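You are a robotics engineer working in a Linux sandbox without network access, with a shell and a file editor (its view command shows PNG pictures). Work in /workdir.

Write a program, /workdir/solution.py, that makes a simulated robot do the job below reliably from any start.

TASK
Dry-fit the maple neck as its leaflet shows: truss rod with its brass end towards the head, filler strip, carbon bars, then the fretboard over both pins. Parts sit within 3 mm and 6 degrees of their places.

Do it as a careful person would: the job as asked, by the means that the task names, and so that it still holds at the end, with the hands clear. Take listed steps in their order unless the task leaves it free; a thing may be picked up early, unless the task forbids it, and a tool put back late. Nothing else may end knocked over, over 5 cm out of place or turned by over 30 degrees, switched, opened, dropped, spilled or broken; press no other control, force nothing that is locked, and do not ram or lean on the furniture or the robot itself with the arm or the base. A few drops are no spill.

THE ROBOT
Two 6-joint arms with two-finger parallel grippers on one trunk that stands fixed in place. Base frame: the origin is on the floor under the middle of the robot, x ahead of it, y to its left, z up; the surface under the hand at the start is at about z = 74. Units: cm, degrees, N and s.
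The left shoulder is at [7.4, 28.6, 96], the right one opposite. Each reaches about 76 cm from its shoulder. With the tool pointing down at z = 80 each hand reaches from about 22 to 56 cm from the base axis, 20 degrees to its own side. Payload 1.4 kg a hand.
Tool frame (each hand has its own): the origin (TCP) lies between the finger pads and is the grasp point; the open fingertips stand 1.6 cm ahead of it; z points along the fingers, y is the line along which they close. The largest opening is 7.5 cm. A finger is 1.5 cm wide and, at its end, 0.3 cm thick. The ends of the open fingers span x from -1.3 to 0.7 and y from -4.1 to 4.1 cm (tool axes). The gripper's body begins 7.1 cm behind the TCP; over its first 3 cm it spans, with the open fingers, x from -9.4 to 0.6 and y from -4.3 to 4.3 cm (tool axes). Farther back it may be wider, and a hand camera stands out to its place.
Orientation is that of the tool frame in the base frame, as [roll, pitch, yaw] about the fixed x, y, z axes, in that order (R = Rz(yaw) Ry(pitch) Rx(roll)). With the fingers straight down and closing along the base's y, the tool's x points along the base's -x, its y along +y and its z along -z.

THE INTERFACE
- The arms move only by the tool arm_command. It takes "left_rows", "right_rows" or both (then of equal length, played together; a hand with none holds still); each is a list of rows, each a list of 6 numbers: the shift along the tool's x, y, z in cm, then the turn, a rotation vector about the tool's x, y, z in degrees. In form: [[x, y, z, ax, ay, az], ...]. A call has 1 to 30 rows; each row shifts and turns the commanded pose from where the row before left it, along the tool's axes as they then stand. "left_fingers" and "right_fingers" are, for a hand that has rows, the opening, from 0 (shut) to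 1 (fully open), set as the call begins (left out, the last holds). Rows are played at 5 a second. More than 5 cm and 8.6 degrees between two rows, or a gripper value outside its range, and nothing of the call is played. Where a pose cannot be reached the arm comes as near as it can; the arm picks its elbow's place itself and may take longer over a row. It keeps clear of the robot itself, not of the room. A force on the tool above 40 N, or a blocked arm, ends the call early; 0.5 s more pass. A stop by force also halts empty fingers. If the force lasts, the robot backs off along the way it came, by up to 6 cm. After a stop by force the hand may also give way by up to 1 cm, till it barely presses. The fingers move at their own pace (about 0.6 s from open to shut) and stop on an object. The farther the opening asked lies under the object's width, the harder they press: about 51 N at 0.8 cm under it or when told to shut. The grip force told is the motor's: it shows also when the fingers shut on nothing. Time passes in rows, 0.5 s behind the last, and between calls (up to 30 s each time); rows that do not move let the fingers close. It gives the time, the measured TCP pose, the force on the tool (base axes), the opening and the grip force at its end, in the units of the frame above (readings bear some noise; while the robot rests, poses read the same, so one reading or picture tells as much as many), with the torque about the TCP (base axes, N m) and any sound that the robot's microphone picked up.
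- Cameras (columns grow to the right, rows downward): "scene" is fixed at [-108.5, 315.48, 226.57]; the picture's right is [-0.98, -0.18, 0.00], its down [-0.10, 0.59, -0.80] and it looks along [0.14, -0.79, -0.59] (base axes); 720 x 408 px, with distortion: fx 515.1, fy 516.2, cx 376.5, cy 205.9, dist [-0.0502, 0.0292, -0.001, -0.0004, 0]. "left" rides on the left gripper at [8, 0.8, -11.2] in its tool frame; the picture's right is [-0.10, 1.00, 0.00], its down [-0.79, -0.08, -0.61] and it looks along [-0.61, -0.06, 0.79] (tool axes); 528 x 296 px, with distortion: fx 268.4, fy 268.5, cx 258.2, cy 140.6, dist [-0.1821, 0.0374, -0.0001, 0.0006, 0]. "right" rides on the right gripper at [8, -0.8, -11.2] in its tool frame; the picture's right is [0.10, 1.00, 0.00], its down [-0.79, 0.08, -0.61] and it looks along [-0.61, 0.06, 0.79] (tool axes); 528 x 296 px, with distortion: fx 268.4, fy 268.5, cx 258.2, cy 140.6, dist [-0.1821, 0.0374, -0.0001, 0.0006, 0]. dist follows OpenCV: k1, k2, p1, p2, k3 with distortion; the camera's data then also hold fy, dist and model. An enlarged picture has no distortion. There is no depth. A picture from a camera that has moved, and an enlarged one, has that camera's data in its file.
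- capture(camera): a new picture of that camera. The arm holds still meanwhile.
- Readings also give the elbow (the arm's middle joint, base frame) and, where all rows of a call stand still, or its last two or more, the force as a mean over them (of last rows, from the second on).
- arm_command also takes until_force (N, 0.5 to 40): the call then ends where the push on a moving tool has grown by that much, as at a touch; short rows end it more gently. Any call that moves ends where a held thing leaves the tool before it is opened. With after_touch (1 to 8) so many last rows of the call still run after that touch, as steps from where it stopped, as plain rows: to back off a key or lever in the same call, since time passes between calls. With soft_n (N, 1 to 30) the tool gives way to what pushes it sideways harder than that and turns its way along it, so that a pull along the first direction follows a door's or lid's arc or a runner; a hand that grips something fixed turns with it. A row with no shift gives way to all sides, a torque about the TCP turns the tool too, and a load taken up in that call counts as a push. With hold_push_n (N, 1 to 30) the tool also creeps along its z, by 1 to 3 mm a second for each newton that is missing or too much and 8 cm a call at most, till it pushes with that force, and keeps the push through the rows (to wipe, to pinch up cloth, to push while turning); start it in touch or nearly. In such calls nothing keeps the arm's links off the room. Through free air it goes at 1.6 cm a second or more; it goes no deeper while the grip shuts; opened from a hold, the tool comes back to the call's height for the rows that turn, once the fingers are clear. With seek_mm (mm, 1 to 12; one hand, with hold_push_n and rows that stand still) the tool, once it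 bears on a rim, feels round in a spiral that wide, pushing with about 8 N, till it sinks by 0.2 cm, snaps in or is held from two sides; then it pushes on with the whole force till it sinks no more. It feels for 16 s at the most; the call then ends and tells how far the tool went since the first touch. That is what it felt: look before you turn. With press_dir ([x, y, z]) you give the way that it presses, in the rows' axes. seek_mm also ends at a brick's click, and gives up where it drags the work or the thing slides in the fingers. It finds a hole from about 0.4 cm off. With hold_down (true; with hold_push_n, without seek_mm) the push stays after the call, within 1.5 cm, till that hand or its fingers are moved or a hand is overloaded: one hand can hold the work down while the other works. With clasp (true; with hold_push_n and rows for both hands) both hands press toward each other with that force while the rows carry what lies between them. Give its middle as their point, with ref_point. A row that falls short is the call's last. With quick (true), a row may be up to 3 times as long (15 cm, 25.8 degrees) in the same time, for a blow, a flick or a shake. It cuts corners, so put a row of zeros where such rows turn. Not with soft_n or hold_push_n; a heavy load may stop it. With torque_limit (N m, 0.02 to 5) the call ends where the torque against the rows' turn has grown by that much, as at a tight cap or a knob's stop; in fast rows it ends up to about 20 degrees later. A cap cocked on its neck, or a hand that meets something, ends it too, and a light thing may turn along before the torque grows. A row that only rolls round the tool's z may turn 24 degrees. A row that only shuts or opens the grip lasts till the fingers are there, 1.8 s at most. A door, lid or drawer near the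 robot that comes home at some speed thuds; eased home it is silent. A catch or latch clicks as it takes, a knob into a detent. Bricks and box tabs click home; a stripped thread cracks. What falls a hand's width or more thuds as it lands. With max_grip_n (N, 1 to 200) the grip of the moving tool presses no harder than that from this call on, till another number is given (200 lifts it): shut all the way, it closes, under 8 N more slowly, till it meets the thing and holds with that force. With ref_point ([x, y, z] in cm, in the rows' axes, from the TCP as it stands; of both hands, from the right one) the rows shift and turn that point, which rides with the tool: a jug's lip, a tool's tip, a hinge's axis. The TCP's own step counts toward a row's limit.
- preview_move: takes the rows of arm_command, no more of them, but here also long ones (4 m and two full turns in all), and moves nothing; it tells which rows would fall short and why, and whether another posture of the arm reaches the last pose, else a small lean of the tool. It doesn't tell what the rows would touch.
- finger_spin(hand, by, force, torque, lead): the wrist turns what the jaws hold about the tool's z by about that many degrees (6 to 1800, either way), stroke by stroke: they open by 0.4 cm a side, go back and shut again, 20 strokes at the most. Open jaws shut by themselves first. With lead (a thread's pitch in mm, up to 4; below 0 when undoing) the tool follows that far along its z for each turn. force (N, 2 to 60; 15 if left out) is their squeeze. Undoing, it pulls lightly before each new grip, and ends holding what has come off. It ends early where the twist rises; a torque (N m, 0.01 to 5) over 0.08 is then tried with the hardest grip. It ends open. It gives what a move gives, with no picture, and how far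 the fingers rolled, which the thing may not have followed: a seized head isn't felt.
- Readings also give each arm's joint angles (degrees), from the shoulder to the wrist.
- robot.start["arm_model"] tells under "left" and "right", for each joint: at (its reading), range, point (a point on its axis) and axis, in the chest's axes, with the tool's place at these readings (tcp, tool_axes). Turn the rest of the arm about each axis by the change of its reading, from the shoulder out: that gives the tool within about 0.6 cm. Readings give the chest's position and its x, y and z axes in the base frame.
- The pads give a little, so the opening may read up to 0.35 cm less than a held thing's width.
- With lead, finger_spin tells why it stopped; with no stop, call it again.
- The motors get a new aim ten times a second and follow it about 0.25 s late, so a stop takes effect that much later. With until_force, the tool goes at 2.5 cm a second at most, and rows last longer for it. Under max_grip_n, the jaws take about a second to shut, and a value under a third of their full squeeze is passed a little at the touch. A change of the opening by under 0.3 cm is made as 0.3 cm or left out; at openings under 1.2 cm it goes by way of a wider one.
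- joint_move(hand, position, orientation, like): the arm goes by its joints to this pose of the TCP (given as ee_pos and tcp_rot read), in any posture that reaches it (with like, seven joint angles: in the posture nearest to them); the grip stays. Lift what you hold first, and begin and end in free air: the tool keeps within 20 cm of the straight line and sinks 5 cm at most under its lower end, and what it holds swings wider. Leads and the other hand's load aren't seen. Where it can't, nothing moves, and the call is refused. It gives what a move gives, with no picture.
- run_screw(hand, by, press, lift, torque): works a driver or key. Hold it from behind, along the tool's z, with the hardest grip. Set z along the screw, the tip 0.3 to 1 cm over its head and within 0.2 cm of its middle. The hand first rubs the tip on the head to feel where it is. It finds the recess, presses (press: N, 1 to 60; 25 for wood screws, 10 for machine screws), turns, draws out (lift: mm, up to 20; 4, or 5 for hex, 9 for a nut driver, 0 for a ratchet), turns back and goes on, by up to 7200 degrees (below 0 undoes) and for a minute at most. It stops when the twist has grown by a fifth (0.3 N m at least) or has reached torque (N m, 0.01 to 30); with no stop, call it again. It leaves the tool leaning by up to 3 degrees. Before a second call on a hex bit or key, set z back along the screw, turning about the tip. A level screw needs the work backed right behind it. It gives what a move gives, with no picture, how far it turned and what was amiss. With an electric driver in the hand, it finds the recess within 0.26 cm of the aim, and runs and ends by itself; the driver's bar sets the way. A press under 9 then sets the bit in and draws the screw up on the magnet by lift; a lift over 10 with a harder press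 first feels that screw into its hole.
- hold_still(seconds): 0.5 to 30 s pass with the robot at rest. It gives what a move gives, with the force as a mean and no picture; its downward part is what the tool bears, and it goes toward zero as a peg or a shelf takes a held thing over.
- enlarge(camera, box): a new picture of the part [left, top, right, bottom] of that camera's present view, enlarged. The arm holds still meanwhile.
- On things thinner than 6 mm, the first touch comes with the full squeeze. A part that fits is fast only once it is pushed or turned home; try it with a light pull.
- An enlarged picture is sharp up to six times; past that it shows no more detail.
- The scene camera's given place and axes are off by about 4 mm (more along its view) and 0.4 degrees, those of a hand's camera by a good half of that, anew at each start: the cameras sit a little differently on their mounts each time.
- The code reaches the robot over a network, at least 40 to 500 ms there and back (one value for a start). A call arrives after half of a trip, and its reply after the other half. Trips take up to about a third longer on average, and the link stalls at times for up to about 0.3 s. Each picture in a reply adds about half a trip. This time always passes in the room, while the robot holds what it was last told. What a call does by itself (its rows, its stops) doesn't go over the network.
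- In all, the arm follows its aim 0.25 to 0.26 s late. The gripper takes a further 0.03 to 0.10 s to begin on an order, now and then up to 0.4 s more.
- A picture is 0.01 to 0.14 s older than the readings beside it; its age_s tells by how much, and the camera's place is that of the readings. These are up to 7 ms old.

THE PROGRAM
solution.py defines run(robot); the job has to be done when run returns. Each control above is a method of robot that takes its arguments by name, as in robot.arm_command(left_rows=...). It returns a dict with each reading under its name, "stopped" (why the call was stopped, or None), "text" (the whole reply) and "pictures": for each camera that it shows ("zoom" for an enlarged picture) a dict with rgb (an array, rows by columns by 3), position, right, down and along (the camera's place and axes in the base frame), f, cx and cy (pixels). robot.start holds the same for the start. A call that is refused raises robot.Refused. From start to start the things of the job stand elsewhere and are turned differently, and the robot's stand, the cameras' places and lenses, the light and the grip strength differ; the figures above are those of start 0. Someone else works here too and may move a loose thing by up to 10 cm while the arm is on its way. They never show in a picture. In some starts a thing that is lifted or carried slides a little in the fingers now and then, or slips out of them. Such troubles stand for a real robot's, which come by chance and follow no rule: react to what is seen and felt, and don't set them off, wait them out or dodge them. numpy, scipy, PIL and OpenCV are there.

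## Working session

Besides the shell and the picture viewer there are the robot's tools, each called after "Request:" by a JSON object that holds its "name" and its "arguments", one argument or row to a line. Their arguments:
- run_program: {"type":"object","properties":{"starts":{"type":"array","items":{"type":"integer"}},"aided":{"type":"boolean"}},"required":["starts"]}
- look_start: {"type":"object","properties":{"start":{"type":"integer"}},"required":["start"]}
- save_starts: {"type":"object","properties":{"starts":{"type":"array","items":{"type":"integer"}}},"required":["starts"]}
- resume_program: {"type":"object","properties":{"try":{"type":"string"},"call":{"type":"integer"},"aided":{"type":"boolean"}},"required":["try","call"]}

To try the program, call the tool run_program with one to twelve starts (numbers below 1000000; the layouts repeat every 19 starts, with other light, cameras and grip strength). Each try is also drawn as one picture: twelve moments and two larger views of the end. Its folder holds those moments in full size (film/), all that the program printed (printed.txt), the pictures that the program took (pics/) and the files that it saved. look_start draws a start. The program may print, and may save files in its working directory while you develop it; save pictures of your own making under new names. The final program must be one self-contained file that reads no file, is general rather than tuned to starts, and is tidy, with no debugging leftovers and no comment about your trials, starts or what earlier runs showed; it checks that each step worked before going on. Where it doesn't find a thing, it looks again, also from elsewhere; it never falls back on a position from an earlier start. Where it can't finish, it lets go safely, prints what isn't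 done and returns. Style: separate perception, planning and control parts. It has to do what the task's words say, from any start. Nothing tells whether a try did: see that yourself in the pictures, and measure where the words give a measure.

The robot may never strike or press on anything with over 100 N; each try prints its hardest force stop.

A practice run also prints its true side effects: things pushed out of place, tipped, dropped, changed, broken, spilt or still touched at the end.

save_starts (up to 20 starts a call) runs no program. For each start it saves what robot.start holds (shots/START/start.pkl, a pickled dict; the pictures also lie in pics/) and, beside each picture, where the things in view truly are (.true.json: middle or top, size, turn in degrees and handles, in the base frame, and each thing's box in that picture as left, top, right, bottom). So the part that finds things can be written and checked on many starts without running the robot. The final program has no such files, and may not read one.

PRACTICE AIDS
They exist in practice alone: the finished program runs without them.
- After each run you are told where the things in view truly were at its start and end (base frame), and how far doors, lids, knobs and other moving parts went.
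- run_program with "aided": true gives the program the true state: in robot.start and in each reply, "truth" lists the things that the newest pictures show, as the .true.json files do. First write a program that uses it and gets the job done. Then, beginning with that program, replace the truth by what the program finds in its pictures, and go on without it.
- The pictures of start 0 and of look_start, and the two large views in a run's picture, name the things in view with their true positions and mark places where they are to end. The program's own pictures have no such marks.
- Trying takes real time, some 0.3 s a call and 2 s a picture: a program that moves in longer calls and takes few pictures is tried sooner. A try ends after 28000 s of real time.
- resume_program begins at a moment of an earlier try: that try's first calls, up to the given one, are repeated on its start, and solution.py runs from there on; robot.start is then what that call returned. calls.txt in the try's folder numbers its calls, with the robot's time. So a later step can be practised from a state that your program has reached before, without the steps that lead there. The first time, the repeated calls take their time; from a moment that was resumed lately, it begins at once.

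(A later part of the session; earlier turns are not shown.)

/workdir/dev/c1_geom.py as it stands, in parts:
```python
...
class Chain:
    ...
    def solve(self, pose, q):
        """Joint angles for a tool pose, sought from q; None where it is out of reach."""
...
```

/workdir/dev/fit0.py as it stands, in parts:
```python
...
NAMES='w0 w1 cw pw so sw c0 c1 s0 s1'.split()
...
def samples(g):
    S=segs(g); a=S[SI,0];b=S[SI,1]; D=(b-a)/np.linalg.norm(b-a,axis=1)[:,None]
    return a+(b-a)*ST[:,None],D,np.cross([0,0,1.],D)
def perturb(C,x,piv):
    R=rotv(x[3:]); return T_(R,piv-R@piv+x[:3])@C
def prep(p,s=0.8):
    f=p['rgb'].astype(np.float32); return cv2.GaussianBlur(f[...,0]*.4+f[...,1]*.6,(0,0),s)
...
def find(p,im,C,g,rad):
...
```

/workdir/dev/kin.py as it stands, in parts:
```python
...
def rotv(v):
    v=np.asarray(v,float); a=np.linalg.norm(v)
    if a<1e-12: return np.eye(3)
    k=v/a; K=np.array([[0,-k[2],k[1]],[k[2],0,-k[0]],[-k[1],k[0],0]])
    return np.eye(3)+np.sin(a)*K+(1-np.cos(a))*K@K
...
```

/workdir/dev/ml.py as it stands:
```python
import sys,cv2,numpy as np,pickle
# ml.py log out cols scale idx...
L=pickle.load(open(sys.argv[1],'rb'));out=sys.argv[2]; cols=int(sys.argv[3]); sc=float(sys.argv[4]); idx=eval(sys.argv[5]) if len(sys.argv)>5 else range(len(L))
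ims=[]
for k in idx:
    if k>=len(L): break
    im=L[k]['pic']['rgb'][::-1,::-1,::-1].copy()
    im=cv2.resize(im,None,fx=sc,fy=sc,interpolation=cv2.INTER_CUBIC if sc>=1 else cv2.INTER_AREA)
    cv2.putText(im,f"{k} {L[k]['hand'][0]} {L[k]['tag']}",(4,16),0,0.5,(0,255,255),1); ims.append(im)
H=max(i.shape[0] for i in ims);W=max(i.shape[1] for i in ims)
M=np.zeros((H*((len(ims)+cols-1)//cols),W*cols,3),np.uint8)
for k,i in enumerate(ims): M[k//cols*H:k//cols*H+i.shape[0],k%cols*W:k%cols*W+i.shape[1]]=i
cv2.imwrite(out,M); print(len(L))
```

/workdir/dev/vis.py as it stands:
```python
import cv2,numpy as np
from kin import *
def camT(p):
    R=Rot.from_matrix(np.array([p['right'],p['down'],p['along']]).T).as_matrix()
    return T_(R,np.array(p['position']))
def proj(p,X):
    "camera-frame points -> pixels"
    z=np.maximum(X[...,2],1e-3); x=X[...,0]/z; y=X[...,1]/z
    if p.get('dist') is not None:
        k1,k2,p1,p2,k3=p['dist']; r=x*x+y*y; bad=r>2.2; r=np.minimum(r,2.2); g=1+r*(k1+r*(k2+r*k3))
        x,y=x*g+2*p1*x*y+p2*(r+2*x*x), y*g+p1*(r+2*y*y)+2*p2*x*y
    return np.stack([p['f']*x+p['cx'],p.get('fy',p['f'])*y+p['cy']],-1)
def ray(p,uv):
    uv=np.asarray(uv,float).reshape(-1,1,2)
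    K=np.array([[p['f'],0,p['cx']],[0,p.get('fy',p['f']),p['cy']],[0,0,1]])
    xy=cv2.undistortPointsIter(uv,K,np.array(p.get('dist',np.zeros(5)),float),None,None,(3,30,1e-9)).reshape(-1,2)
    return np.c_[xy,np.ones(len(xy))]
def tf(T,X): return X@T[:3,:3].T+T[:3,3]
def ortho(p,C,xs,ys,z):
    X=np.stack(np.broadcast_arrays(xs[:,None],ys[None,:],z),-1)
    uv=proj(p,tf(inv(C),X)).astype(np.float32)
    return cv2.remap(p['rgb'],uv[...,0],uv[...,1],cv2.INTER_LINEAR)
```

View /workdir/v/a.png

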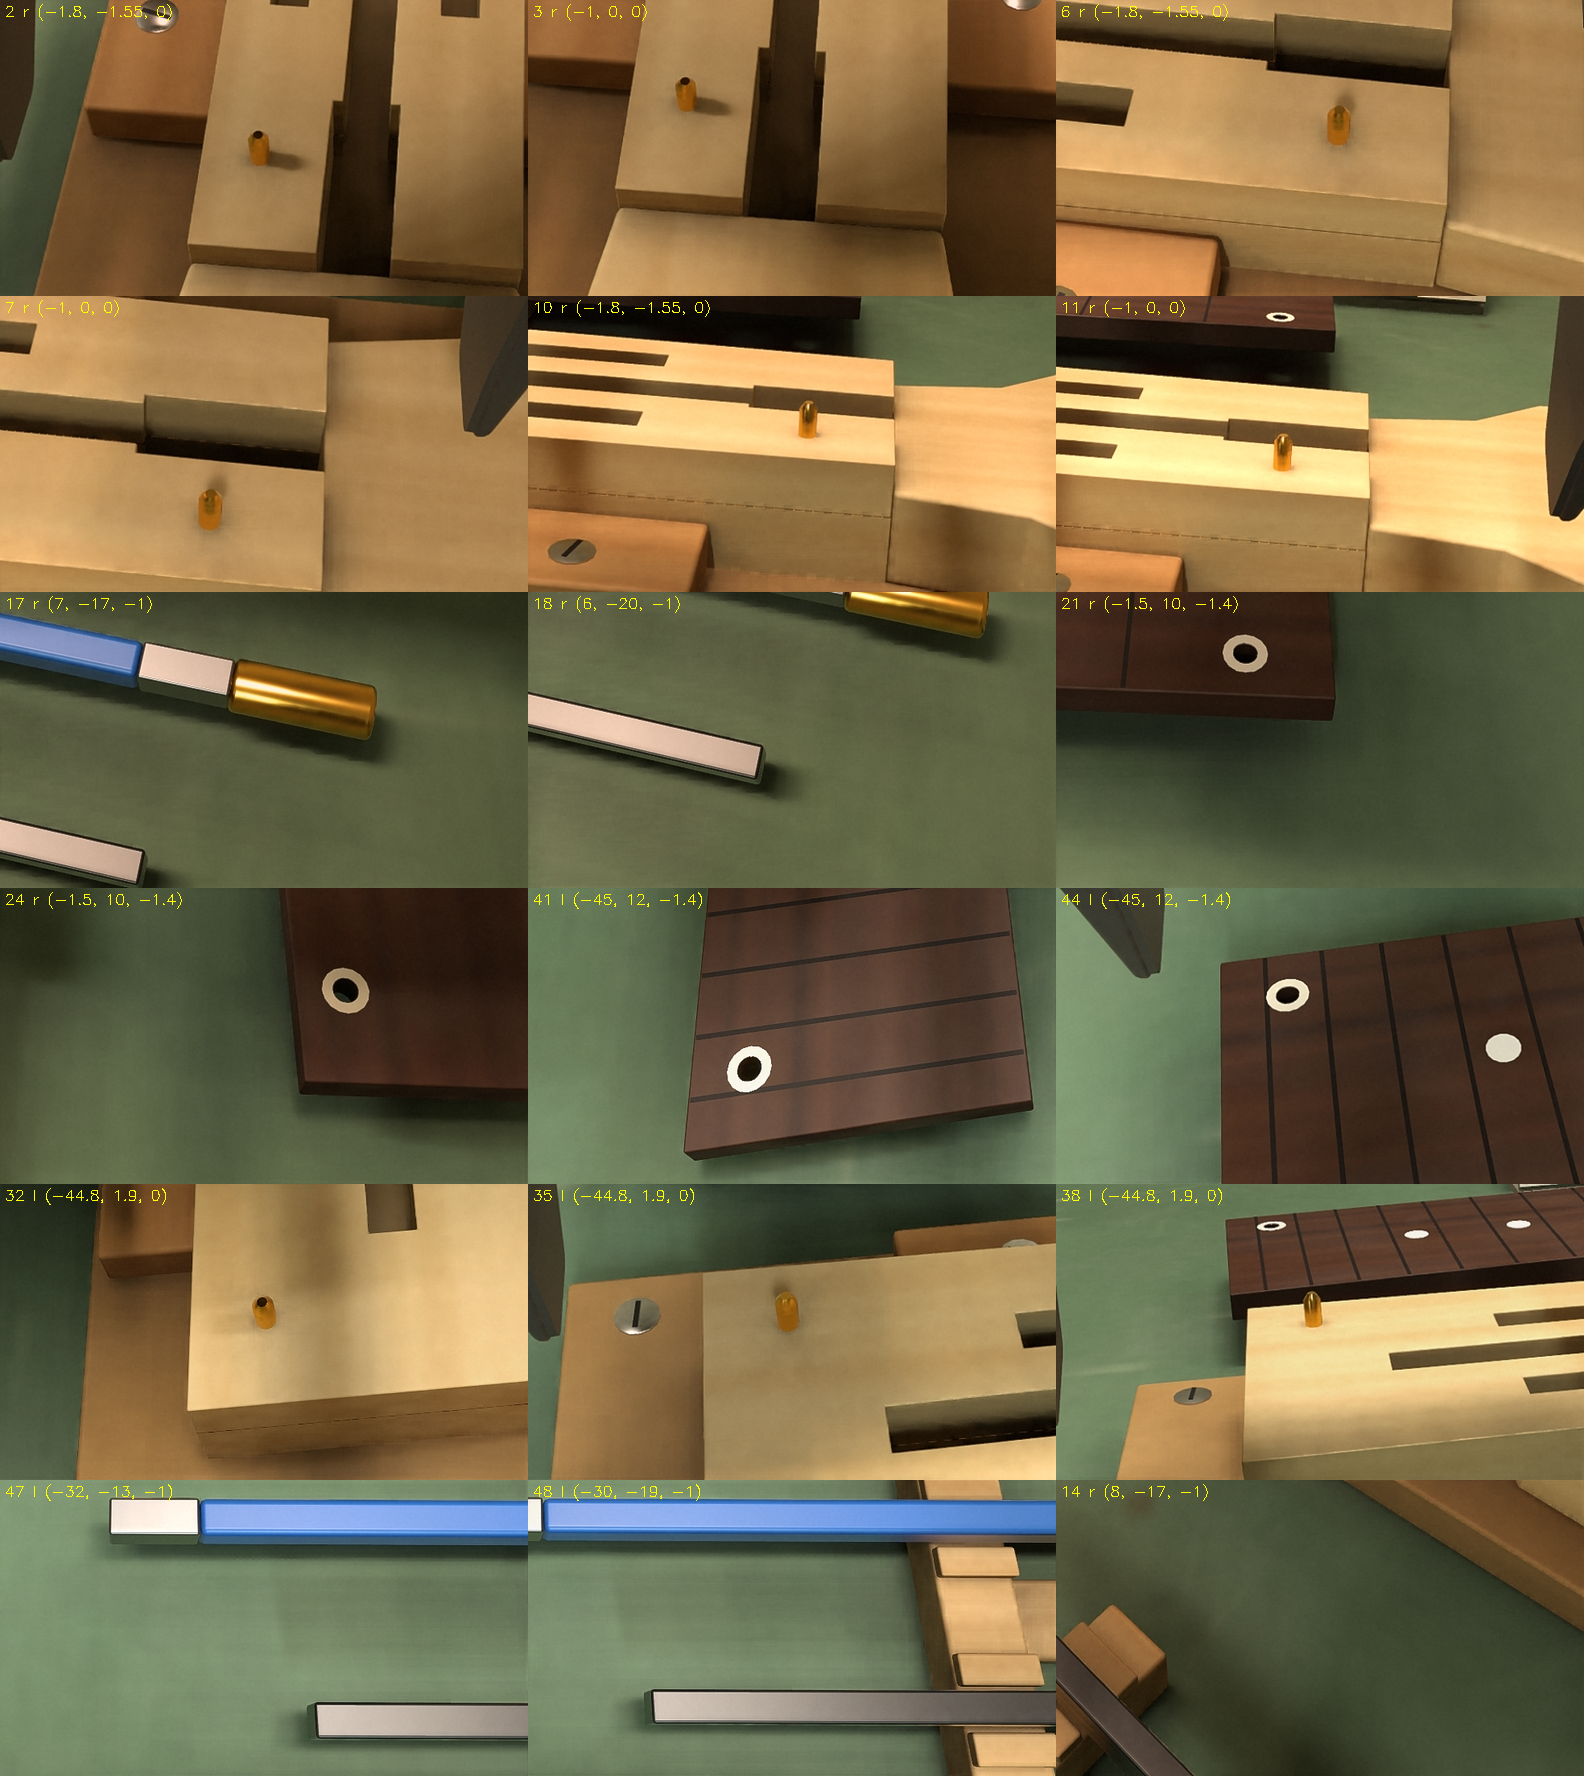

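View /workdir/start0/pics/000_left.png

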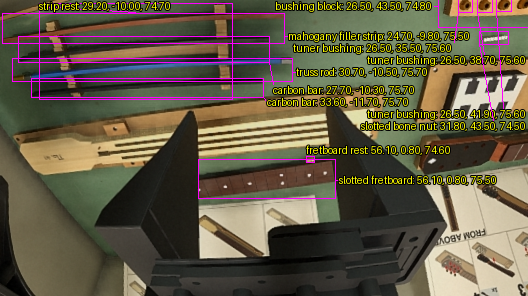

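```bash
cd /workdir; cat dev/ba0.py; cat dev/t3.py; cat dev/err0.py; python3 - <<'E'
import json
t=json.load(open('shots/0/pics/000_left.true.json')) if __import__('os').path.exists('shots/0/pics/000_left.true.json') else None
print(t if t is None else json.dumps(t)[:2500])
E
ls shots/0 shots/0/pics
```

```text
from fit0 import *
from lib import pose
L=pickle.load(open('runs/004_start0/log.pkl','rb')); C=pickle.load(open('dev/init.pkl','rb')); ks=list(C)
ims={j:prep(L[j]['pic']) for k in ks for j in(k,k+1)}
g=G0.copy(); ex=np.zeros(4)
def pic(j,ex):
    p=dict(L[j]['pic'])
    if j%2: p['cx']+=ex[0];p['cy']+=ex[1];p['f']*=1+ex[2]*.01
    return p
for rad in (4,3,2,2,1.5,1.5):
    obs={j:find(pic(j,ex),ims[j],C[j//2*2],g,rad) for j in ims}
    def f(x):
        P=samples(g+x[:10])[0]; R=[]
        for a,k in enumerate(ks):
            Ci=inv(perturb(C[k],x[14+6*a:20+6*a],C[k][:3,3]))
            for j in(k,k+1):
                i,m,n,w=obs[j]; R.append(((proj(pic(j,ex+x[10:14]),tf(Ci,P[i]))-m)*n).sum(1))
        return np.concatenate(R+[x*.01])
    x=np.zeros(14+6*len(ks))
    for it in range(4):
        r=f(x);J=np.array([(f(x+np.eye(len(x))[k]*1e-5)-r)/1e-5 for k in range(len(x))]).T
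        W=1/(1+(r/(rad*.2))**2); H=J.T@(J*W[:,None]); x-=np.linalg.solve(H,J.T@(W*r))
    g+=x[:10];ex+=x[10:14]
    for a,k in enumerate(ks): C[k]=perturb(C[k],x[14+6*a:20+6*a],C[k][:3,3])
    print(dict(zip(NAMES,g.round(3).tolist())),ex.round(2),np.median(abs(r)).round(3))
print((np.sqrt(np.diag(np.linalg.inv(H)))[:14]*.2).round(3))
pickle.dump((g,C),open('dev/ba0.pkl','wb'))
N=T_(rotv([0,0,np.radians(-90)]),[44.2,-23.8,77.0])
for k in ks:
    E=N@C[k]@inv(camT(L[k]['pic'])); P=pose(L[k]['r'],L[k]['hand']); piv=P[:3,3]
    print(k,piv,(tf(E,piv)-piv).round(2),np.degrees(logR(E[:3,:3])).round(2),'tool',np.degrees(P[:3,:3].T@logR(E[:3,:3])).round(2))
ims=[draw(L[k+1]['pic'],C[k],g,1.6) for k in (6,8,22,20,40,52)]
cv2.imwrite('v/a.png',np.vstack([np.hstack(ims[i:i+2]) for i in range(0,6,2)]))
from fit0 import *
L=pickle.load(open('runs/004_start0/log.pkl','rb')); g,C=pickle.load(open('dev/ba0.pkl','rb'))
def view(k,z,x0,x1,y0,y1,res):
    xs=np.arange(x0,x1,res);ys=np.arange(y1,y0,-res)
    im=ortho(L[k]['pic'],C[k//2*2],xs,ys,z).transpose(1,0,2)[...,::-1].copy()
    for x in range(int(np.ceil(x0)),int(x1)+1):
        u=int((x-x0)/res); cv2.line(im,(u,0),(u,5),(0,255,255))
        if x%2==0: cv2.putText(im,str(x),(u-8,16),0,.35,(0,255,255))
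    for y in range(int(np.ceil(y0)),int(y1)+1):
        v=int((y1-y)/res); cv2.line(im,(0,v),(5,v),(0,255,255))
        if y%2==0:cv2.putText(im,str(y),(7,v+4),0,.35,(0,255,255))
    cv2.putText(im,f'{k} z={z}',(30,im.shape[0]-5),0,.5,(255,255,255))
    return im
if __name__=='__main__':
    A=[view(k,z,-10,22,-7,7,.04) for k,z in((2,-.5),(22,-.5),(4,-2),(22,-2))]
    B=[view(k,z,-52,-20,-7,7,.04) for k,z in((39,-2),(53,-2),(39,-1),(53,-1))]
    cv2.imwrite('v/a.png',np.vstack([np.hstack(A[:2]),np.hstack(A[2:]),np.hstack(B[:2]),np.hstack(B[2:])]))
from fit0 import *
from lib import pose
L=pickle.load(open('runs/004_start0/log.pkl','rb')); g,C=pickle.load(open('dev/ba0.pkl','rb')); ks=[k for k in C]
st=pickle.load(open('shots/0/start.pkl','rb')); K={h:Kin(st,h) for h in('left','right')}
MASS=[0,1.47,0.98,0.46,0.4,0.8]
def grav(k,q):
    T,J,P=k.fk(q,True); A=J[3:].T
    com=[P[0],(P[1]+P[2])/2,(P[2]+P[3])/2,(P[3]+P[4])/2,P[5],(P[5]*2+T[:3,3])/3]
    return np.array([sum(A[j]@np.cross((com[i]-P[j])/100,[0,0,-9.81*MASS[i]]) for i in range(j,6)) for j in range(6)])
D=[]
for k in ks:
    h=L[k]['hand'];P=pose(L[k]['r'],h); q=np.radians(L[k]['r'][h+'_joint angles'])[IDX]
    M=inv(P)@camT(L[k]['pic']); D.append([k,h,q,M,grav(K[h],q)])
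    q,e=K[h].ik(P,q); D[-1][2]=q
    print(k,M[:3,3].round(2),np.degrees(logR(M[:3,:3])).round(2),D[-1][4].round(2))
def ex(x): return T_(rotv(np.radians(x[3:])),x[:3])
def f(x,sag=1):
    N=T_(rotv([0,0,np.radians(-90+x[3])]),np.array([44.2,-23.8,77.0])+x[:3]); R=[]
    for k,h,q,M,tau in D:
        y=x[4:22] if h=='left' else x[22:40]
        Ct=K[h].fk(q+np.radians(y[:6]+sag*y[12:18]*tau))@M@ex(y[6:12])
        E=N@C[k]@inv(Ct); piv=K[h].fk(q)[:3,3]
        w=np.array([1,.1 if k in(10,46) else 1,1])
        R.append(np.r_[(tf(E,piv)-piv)*w,np.degrees(logR(E[:3,:3]))])
    return np.array(R)
sig=np.r_[[5,5,5,5],([3]*6+[.2]*3+[.25]*3+[.3]*6)*2]
for sag in(0,1):
    s=least_squares(lambda x:np.r_[(f(x,sag)/[.05,.05,.05,.15,.15,.15]).ravel(),x/sig],np.zeros(40),loss='soft_l1')
    np.set_printoptions(suppress=True,linewidth=150,precision=2)
    print(s.x[:4]);print(s.x[4:22]);print(s.x[22:]);print(np.c_[ks,f(s.x,sag)])
{"time_s": 0.0, "things": [{"name": "truss rod", "centre": [30.7, -10.5, 75.7], "size": [43.3, 0.9, 1.0], "yaw": -96.0, "tilt": 0, "foot_top_z": [75.2, 76.1], "box": [12, 58, 292, 81]}, {"name": "mahogany filler strip", "centre": [24.7, -9.8, 75.5], "size": [40.6, 0.6, 0.6], "yaw": -96.0, "tilt": 0, "foot_top_z": [75.2, 75.8], "box": [2, 13, 284, 43]}, {"name": "carbon bar", "centre": [27.7, -10.3, 75.7], "size": [37.0, 0.5, 1.0], "yaw": -96.0, "tilt": 0, "foot_top_z": [75.2, 76.1], "box": [18, 36, 269, 62]}, {"name": "carbon bar", "centre": [33.6, -11.7, 75.7], "size": [37.0, 0.5, 1.0], "yaw": -96.0, "tilt": 0, "foot_top_z": [75.2, 76.1], "box": [31, 78, 263, 97]}, {"name": "slotted fretboard", "centre": [56.1, 0.8, 75.5], "size": [46.0, 5.9, 0.6], "yaw": -87.0, "tilt": 0, "foot_top_z": [75.2, 75.8], "box": [198, 159, 335, 198]}, {"name": "strip rest", "centre":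 [29.2, -10.0, 74.7], "size": [25.4, 12.0, 1.5], "yaw": -96.0, "tilt": 0, "foot_top_z": [74.0, 75.5], "box": [39, 3, 232, 99]}, {"name": "tuner bushing", "centre": [26.5, 35.5, 75.6], "size": [1.5, 1.5, 1.5], "yaw": -5.0, "tilt": 0, "foot_top_z": [74.8, 76.3], "box": [458, -2, 472, 12]}, {"name": "fretboard rest", "centre": [56.1, 0.8, 74.6], "size": [27.4, 6.6, 1.2], "yaw": -87.0, "tilt": 0, "foot_top_z": [74.0, 75.2], "box": [306, 156, 314, 162]}, {"name": "tuner bushing", "centre": [26.5, 38.7, 75.6], "size": [1.5, 1.5, 1.5], "yaw": -22.0, "tilt": 0, "foot_top_z": [74.8, 76.3], "box": [477, -2, 492, 12]}, {"name": "tuner bushing", "centre": [26.5, 41.9, 75.6], "size": [1.5, 1.5, 1.5], "yaw": -39.0, "tilt": 0, "foot_top_z": [74.8, 76.3], "box": [496, -2, 511, 11]}, {"name": "bushing block", "centre": [26.5, 43.5, 74.8], "size": [20.0, 3.2, 1.6], "yaw": -90.0, "tilt": 0, "foot_top_z": [74.0, 75.6], "box": [438, -24, 538, 27]}, {"name": "slotted bone nut", "centre": [31.8, 43.5, 74.5], "size": [4.4, 0.5, 1.0], "yaw": -86.0, "tilt": 0, "foot_top_z": [74.0, 74.9], "box": [479, 31, 508, 44]}]}
shots/0:
pics
start.pkl

shots/0/pics:
000_left.json
000_left.png
000_left.true.json
000_right.json
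000_right.png
000_right.true.json
000_scene.json
000_scene.png
000_scene.true.json
```

```bash
cd /workdir; python3 dev/ml.py runs/004_start0/log.pkl v/a.png 6 0.5 "range(60)"
```

```text
60
```

View /workdir/v/a.png

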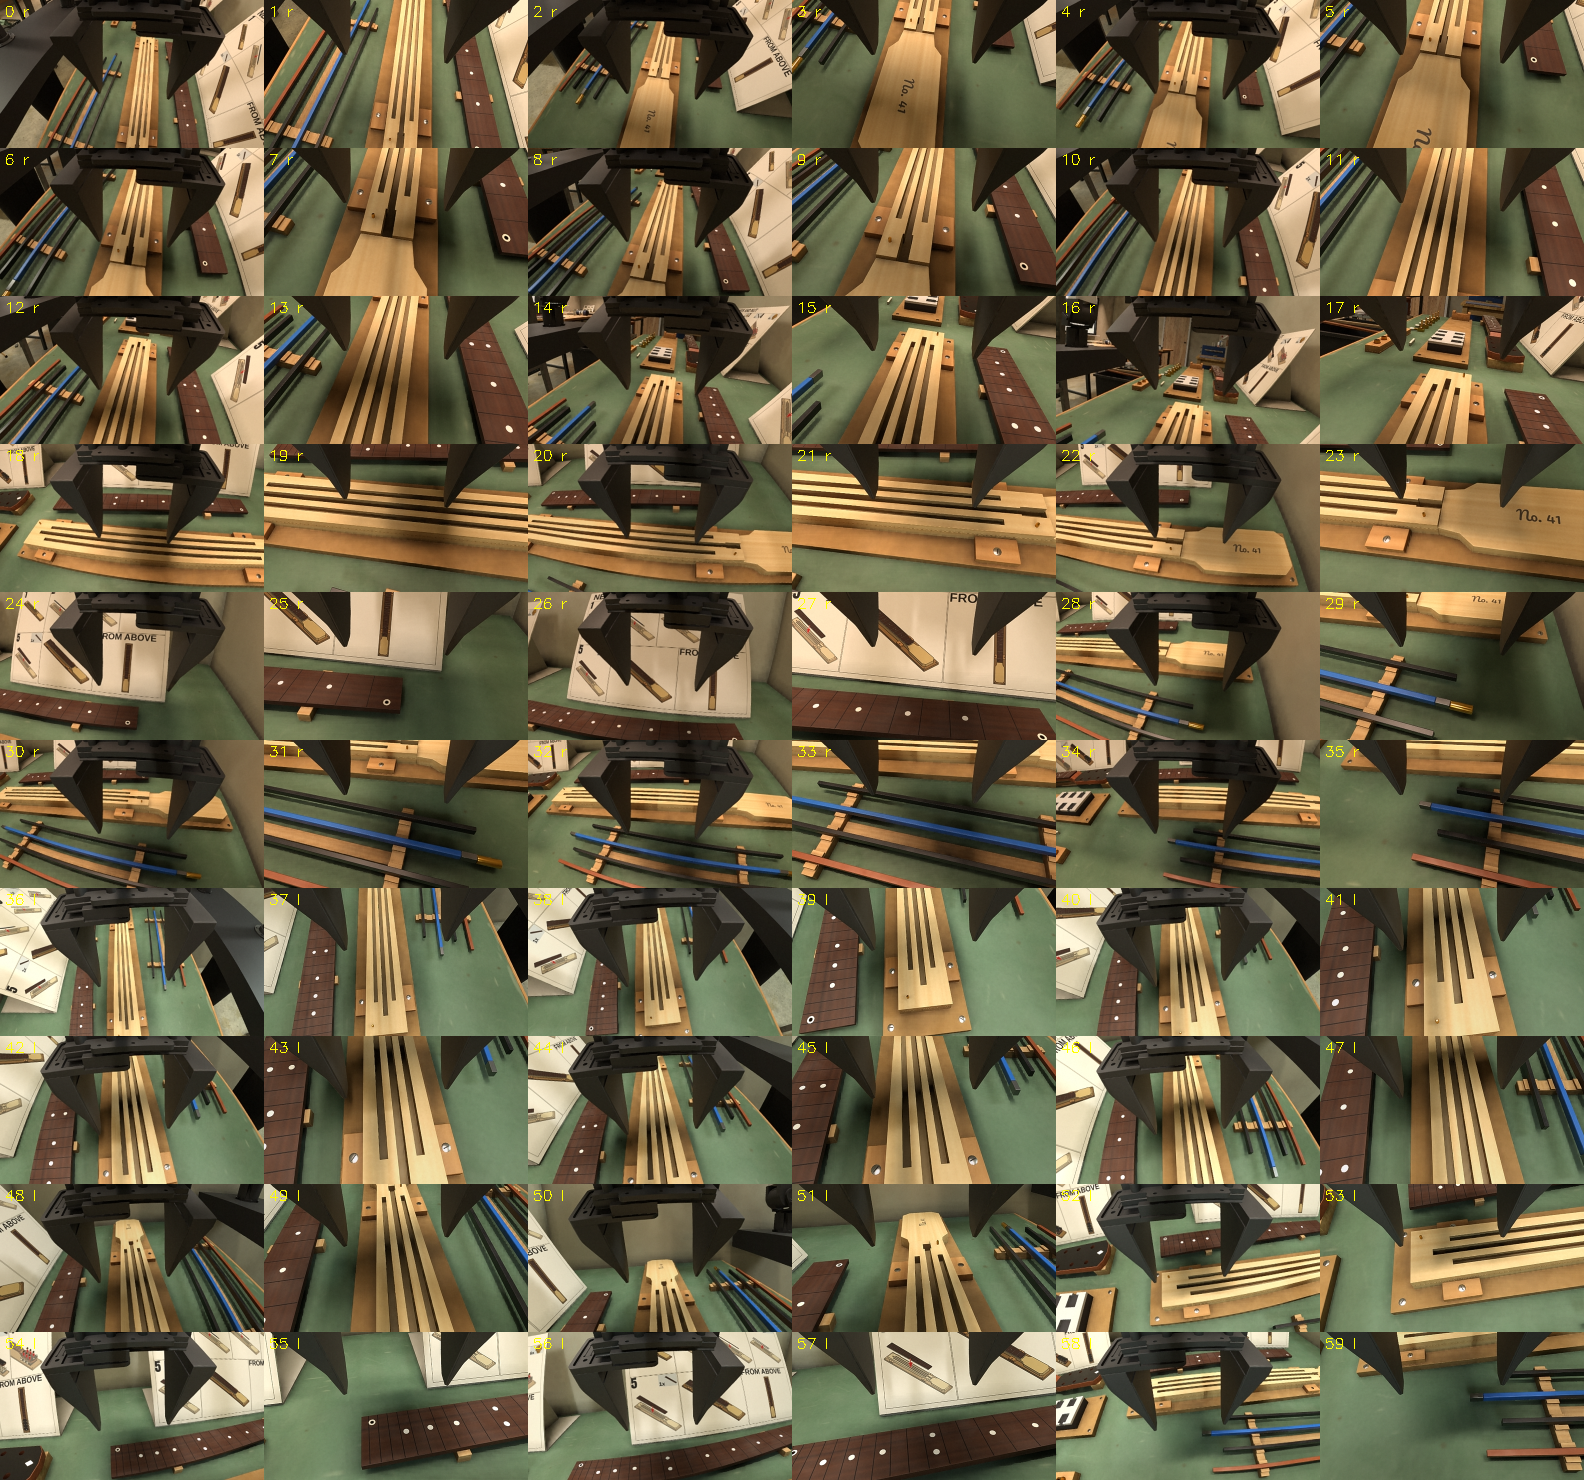

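```bash
cd /workdir; cat > dev/ba1.py <<'E'
from fit0 import *
import fit0
L4=pickle.load(open('runs/004_start0/log.pkl','rb')); g,C4=pickle.load(open('dev/ba0.pkl','rb'))
L7=pickle.load(open('runs/007_start0/log.pkl','rb'))
ST=[]
def fix(p):
    p=dict(p);p['cx']-=.5;p['cy']-=.5;return p
for k in C4: ST.append([C4[k],[fix(L4[k]['pic']),fix(L4[k+1]['pic'])],('4',k)])
for k,l in enumerate(L7):
    if l['box'] is None: ST.append([l['C'],[],('7',k)])
    ST[-1][1].append(fix(l['pic']))
ST=[s for s in ST if not(s[2][0]=='7' and s[2][1] in(12,15,19,22,42,45))]
print([s[2] for s in ST])
ims=[[prep(p) for p in s[1]] for s in ST]
g[6]=2.5
for rad in (6,4,3,2,2,1.5):
    obs=[[find(p,im,s[0],g,rad*(1 if p['f']<900 else 2)) for p,im in zip(s[1],I)] for s,I in zip(ST,ims)]
    def res(a,gg,x):
        P=samples(gg)[0];s=ST[a];Ci=inv(perturb(s[0],x,s[0][:3,3]))
        return np.concatenate([((proj(p,tf(Ci,P[i]))-m)*n).sum(1) for p,(i,m,n,w) in zip(s[1],obs[a])])
    for it in range(3):
        n=10+6*len(ST);H=np.eye(n)*1e-2;b=np.zeros(n);rs=[]
        for a in range(len(ST)):
            r=res(a,g,np.zeros(6));rs.append(np.median(abs(r)))
            J=np.array([(res(a,g+np.eye(10)[k]*1e-5,np.zeros(6))-r)/1e-5 for k in range(10)]+[(res(a,g,np.eye(6)[k]*1e-6)-r)/1e-6 for k in range(6)]).T
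            W=1/(1+(r/(rad*.2))**2);ix=np.r_[0:10,10+6*a:16+6*a];H[np.ix_(ix,ix)]+=J.T@(J*W[:,None])+np.diag([0]*10+[1]*3+[1e3]*3);b[ix]+=J.T@(W*r)
        x=-np.linalg.solve(H,b);g+=x[:10]
        for a,s in enumerate(ST): s[0]=perturb(s[0],x[10+6*a:16+6*a],s[0][:3,3])
    print(dict(zip(NAMES,g.round(3).tolist())))
print(np.round(rs,2))
pickle.dump((g,ST),open('dev/ba1.pkl','wb'))
E
python3 dev/ba1.py
cat > dev/t4.py <<'E'
from fit0 import *
g,ST=pickle.load(open('dev/ba1.pkl','rb'))
D={}
for C,ps,(r,k) in ST:
    for j,p in enumerate(ps): D[r,k+j]=(p,C)
def view(key,z,x0,x1,y0,y1,res,tick=.5):
    p,C=D[key]
    xs=np.arange(x0,x1,res);ys=np.arange(y1,y0,-res)
    im=ortho(p,C,xs,ys,z).transpose(1,0,2)[...,::-1].copy()
    for x in np.arange(np.ceil(x0/tick)*tick,x1,tick):
        u=int(round((x-x0)/res)); im[::4,min(u,im.shape[1]-1)]=(255,255,0); cv2.putText(im,'%g'%round(x,2),(u-8,12),0,.35,(255,255,255))
    for y in np.arange(np.ceil(y0/tick)*tick,y1,tick):
        v=int(round((y1-y)/res)); im[min(v,im.shape[0]-1),::4]=(255,255,0); cv2.putText(im,'%g'%round(y,2),(2,v-2),0,.35,(255,255,255))
    cv2.putText(im,f'{key} z={z}',(30,im.shape[0]-5),0,.5,(255,255,255))
    return im
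if __name__=='__main__':
    A=[view(('7',k),0,-3.2,.3,-2.7,.8,.007) for k in(2,6,10)]
    B=[view(('7',k),0,-46.3,-42.8,.2,3.7,.007) for k in(32,35,38)]
    cv2.imwrite('v/a.png',np.vstack([np.hstack([a[:499,:499] for a in A]),np.hstack([a[:499,:499] for a in B])]))
E
python3 dev/t4.py
```

```text
[('4', 0), ('4', 2), ('4', 4), ('4', 6), ('4', 8), ('4', 10), ('4', 12), ('4', 14), ('4', 16), ('4', 18), ('4', 20), ('4', 22), ('4', 36), ('4', 38), ('4', 40), ('4', 42), ('4', 44), ('4', 46), ('4', 48), ('4', 50), ('4', 52), ('7', 0), ('7', 4), ('7', 8), ('7', 25), ('7', 30), ('7', 33), ('7', 36), ('7', 39), ('7', 49), ('7', 51), ('7', 54), ('7', 56), ('7', 59), ('7', 61), ('7', 64), ('7', 66)]
{'w0': 2.349, 'w1': 3.002, 'cw': 0.359, 'pw': 0.517, 'so': 1.379, 'sw': 0.308, 'c0': 1.243, 'c1': 43.604, 's0': 4.385, 's1': 41.601}
{'w0': 2.351, 'w1': 3.003, 'cw': 0.36, 'pw': 0.519, 'so': 1.38, 'sw': 0.308, 'c0': 0.267, 'c1': 43.603, 's0': 4.39, 's1': 41.599}
{'w0': 2.351, 'w1': 3.002, 'cw': 0.36, 'pw': 0.519, 'so': 1.38, 'sw': 0.308, 'c0': 0.237, 'c1': 43.603, 's0': 4.39, 's1': 41.601}
{'w0': 2.352, 'w1': 3.002, 'cw': 0.36, 'pw': 0.52, 'so': 1.38, 'sw': 0.309, 'c0': -0.835, 'c1': 43.603, 's0': 4.391, 's1': 41.6}
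{'w0': 2.352, 'w1': 3.002, 'cw': 0.36, 'pw': 0.568, 'so': 1.38, 'sw': 0.309, 'c0': 0.354, 'c1': 43.604, 's0': 4.392, 's1': 41.601}
{'w0': 2.352, 'w1': 3.002, 'cw': 0.36, 'pw': 0.52, 'so': 1.38, 'sw': 0.309, 'c0': 0.75, 'c1': 43.603, 's0': 4.391, 's1': 41.601}
[0.09 0.08 0.06 0.08 0.08 0.07 0.07 0.07 0.09 0.09 0.1  0.1  0.1  0.1
 0.1  0.1  0.11 0.1  0.1  0.12 0.1  0.11 0.1  0.11 0.09 0.1  0.07 0.1
 0.09 0.11 0.08 0.14 0.08 0.09 0.1  0.12 0.1 ]
```

View /workdir/v/a.png

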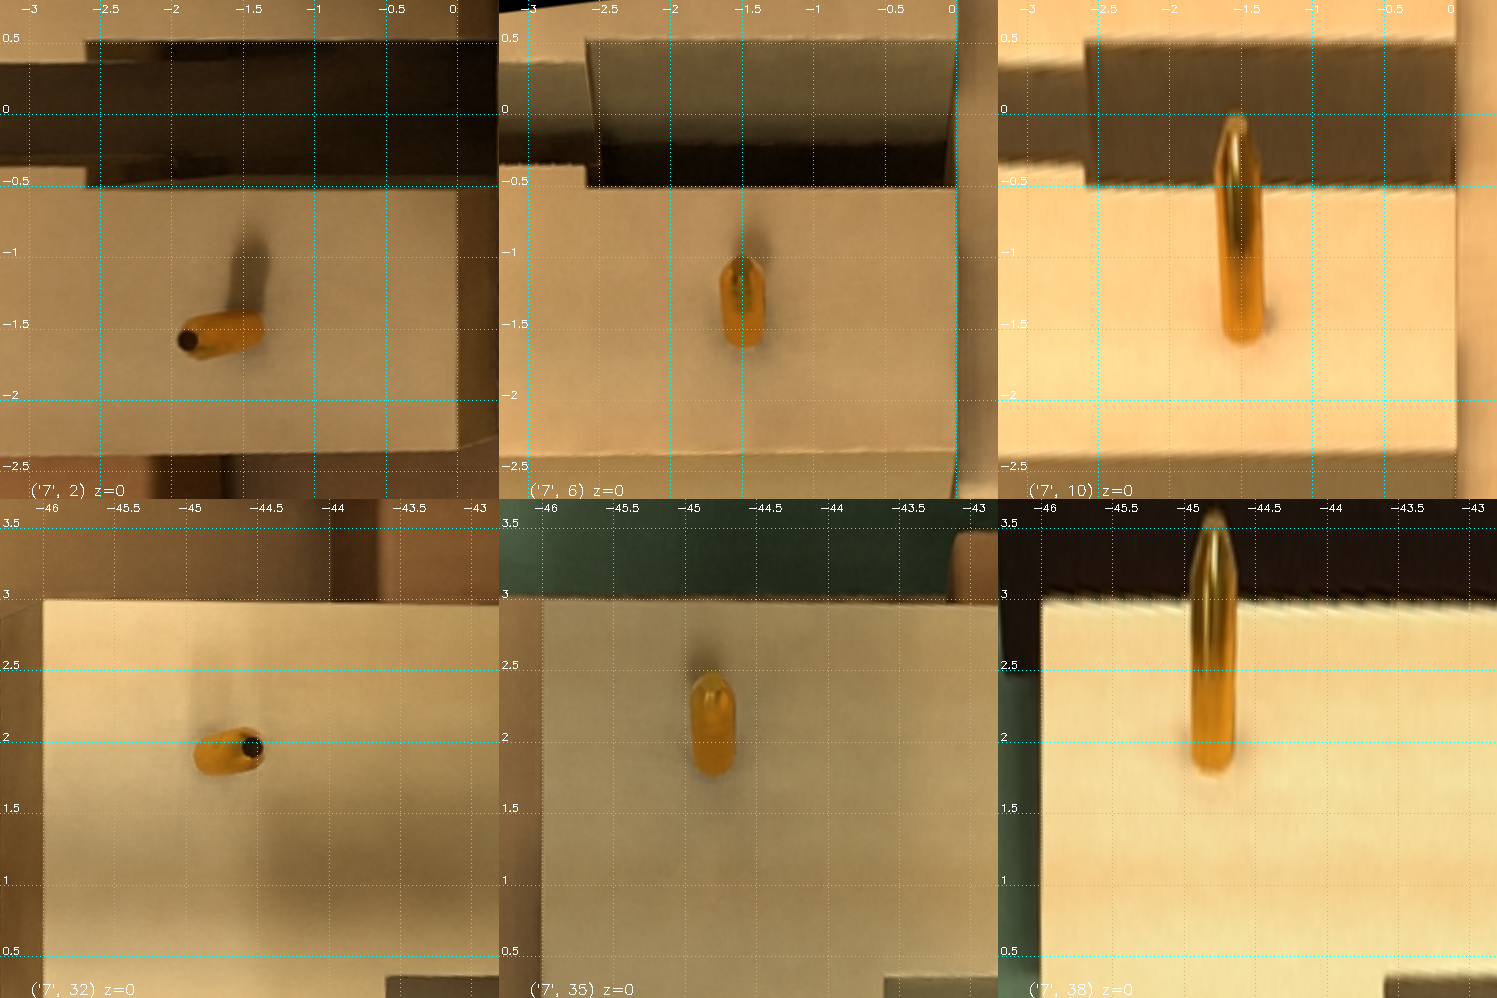

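```bash
cd /workdir; cat > dev/t5.py <<'E'
from t4 import *
for k,tip,base in((2,(-1.89,-1.58),(-1.5,-1.5)),(10,(-1.53,-.07),(-1.5,-1.5)),(32,(-44.54,1.96),(-44.8,1.9)),(38,(-44.78,3.53),(-44.8,1.9))):
    c=D['7',k][1][:3,3]; t=np.linalg.norm(np.subtract(tip,base))/np.linalg.norm(c[:2]-tip); print('pin h',t*c[2])
# white blobs: triangulate
rays=[]
for key,(p,C) in D.items():
    im=p['rgb'].astype(np.float32); w=im[...,2]
    xs=np.arange(-50,4,.03);ys=np.arange(5,18,.03)
    o=ortho(p,C,xs,ys,-1.4).astype(np.float32); 
    red=(o[...,0]>o[...,1]*1.15)&(o[...,1]<90)&(o[...,0]>15)
    m=(o[...,2]>105).astype(np.uint8); m=cv2.morphologyEx(m,cv2.MORPH_CLOSE,cv2.getStructuringElement(2,(19,19)))
    n,lab,st,ce=cv2.connectedComponentsWithStats(m)
    for i in range(1,n):
        if 200<st[i,4]<800 and max(st[i,2:4])<36 and min(st[i,2:4])>14:
            ring=(cv2.dilate((lab==i).astype(np.uint8),np.ones((13,13)))>0)&(lab!=i)
            if red[ring].mean()<.5: continue
            X=np.array([xs[0]+ce[i][1]*.03,ys[0]+ce[i][0]*.03,-1.4]); rays.append((X,C[:3,3],p['f']/np.linalg.norm(X-C[:3,3]),st[i,4]))
used=np.zeros(len(rays),bool);P=[]
for i,r in enumerate(rays):
    if used[i]:continue
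    G=[j for j,s in enumerate(rays) if np.linalg.norm(s[0]-r[0])<.6]; used[G]=1
    if len(G)<4: continue
    w=np.ones(len(G))
    for it in range(6):
        A=np.zeros((3,3));b=np.zeros(3);Ms=[]
        for j,ww in zip(G,w):
            X,c,s,a=rays[j];d=(X-c)/np.linalg.norm(X-c);M=np.eye(3)-np.outer(d,d);A+=M*ww*min(s,25)**2;b+=M@c*ww*min(s,25)**2;Ms.append((M,c))
        X=np.linalg.solve(A,b); e=np.array([np.linalg.norm(M@(X-c)) for M,c in Ms]); w=1/(1+(e/.03)**2)
    P.append(X); print(X.round(3),len(G),np.median(e).round(3),np.sqrt(np.median([rays[j][3] for j in G])/np.pi).round(2)*.06)
P=np.array(sorted(P,key=lambda x:-x[0])); a,b=P[0],P[-1]; print(np.linalg.norm(a-b),np.hypot(43.3,3.4))
ang=np.arctan2(*(a-b)[[1,0]])-np.arctan2(-3.4,43.3); R=rotv([0,0,ang]); B=T_(R,a-R@[-1.5,-1.5,0]); print(B.round(4)); print(tf(inv(B),P).round(3))
pickle.dump(B,open('dev/board0.pkl','wb'))
E
python3 dev/t5.py
```

```text
pin h 0.6113849286446967
pin h 0.6199086139927593
pin h 0.6101584610336865
pin h 0.617412497447222
[-20.421  12.182  -1.526] 28 0.035 0.6726
[-15.14   12.45   -1.532] 21 0.034 0.6738
[-9.193 12.749 -1.544] 27 0.025 0.6839999999999999
[-2.205 11.575 -1.524] 22 0.016 0.8039999999999999
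[-31.31   12.793  -1.571] 25 0.015 0.7086
[-31.202  10.596  -1.557] 24 0.025 0.6702
[-25.131  11.96   -1.519] 21 0.027 0.6906
[-45.639  12.918  -1.567] 16 0.021 0.8405999999999999
[-41.974  11.193  -1.557] 27 0.024 0.6828000000000001
[-39.337  11.316  -1.559] 30 0.019 0.678
[-36.386  11.452  -1.558] 25 0.011 0.6839999999999999
[-20.433  12.162  -1.508] 23 0.03 0.6888
[-15.221  12.342  -1.464] 12 0.009 0.6839999999999999
[-25.126  11.987  -1.53 ] 16 0.018 0.6984
[-19.918  12.097  -1.285] 5 0.155 0.6419999999999999
[-14.196  11.988  -0.941] 6 0.081 0.6611999999999999
[-36.422  11.441  -1.51 ] 6 0.009 0.6509999999999999
[-31.202  10.597  -1.564] 9 0.006 0.6659999999999999
[-9.257 12.684 -1.5  ] 12 0.021 0.696
43.45524956126254 43.43328216932264
[[ 0.9989 -0.0474  0.     -0.7778]
 [ 0.0474  0.9989  0.     13.1442]
 [ 0.      0.      1.     -1.5238]
 [ 0.      0.      0.      1.    ]]
[[-1.5000e+00 -1.5000e+00  0.0000e+00]
 [-8.4250e+00  4.0000e-03 -2.0000e-02]
 [-8.4920e+00 -5.8000e-02  2.4000e-02]
 [-1.3458e+01 -5.1900e-01  5.8300e-01]
 [-1.4379e+01 -1.2000e-02 -8.0000e-03]
 [-1.4465e+01 -1.1600e-01  6.0000e-02]
 [-1.9168e+01 -1.3900e-01  2.3800e-01]
 [-1.9667e+01 -3.0000e-02 -2.0000e-03]
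 [-1.9680e+01 -4.9000e-02  1.6000e-02]
 [-2.4375e+01 -1.0000e-03 -6.0000e-03]
 [-2.4382e+01 -2.8000e-02  4.0000e-03]
 [-3.0511e+01 -1.1030e+00 -3.3000e-02]
 [-3.0511e+01 -1.1020e+00 -4.0000e-02]
 [-3.0515e+01  1.0970e+00 -4.7000e-02]
 [-3.5648e+01 -2.0000e-03 -3.4000e-02]
 [-3.5685e+01 -1.1000e-02  1.4000e-02]
 [-3.8603e+01  2.0000e-03 -3.6000e-02]
 [-4.1243e+01  4.0000e-03 -3.3000e-02]
 [-4.4822e+01  1.9020e+00 -4.3000e-02]]
```

```bash
cd /workdir; cat > dev/t6.py <<'E'
from t4 import *
import t4
B=pickle.load(open('dev/board0.pkl','rb')); B[2,3]=-1.55
L7=pickle.load(open('runs/007_start0/log.pkl','rb'))
D0=dict(D)
for k in D: D[k]=(D[k][0],inv(B)@D[k][1])
A=[view(k,0,-6.5,.5,-3.5,3.5,.0175) for k in(('4',7),('4',9),('7',11))]+[view(k,0,-46.5,-39.5,-3.5,3.5,.0175) for k in(('7',41),)]
Bb=[view(k,0,-46.5,-39.5,-3.5,3.5,.0175) for k in(('4',39),('4',53),('4',15))]+[view(('7',28),0,-26.5,-19.5,-3.5,3.5,.0175)]
R=[np.hstack([a[:399,:399] for a in A]),np.hstack([a[:399,:399] for a in Bb])]
c=view(('7',26),0,-40,0,-5,5,.025,1)[:399,:1596]; R.append(c)
c=view(('4',53),-.6,-48,-8,-5,5,.025,1)[:399,:1596]; R.append(c)
cv2.imwrite('v/a.png',np.vstack(R))
E
python3 dev/t6.py
```

```text
(no output)
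```

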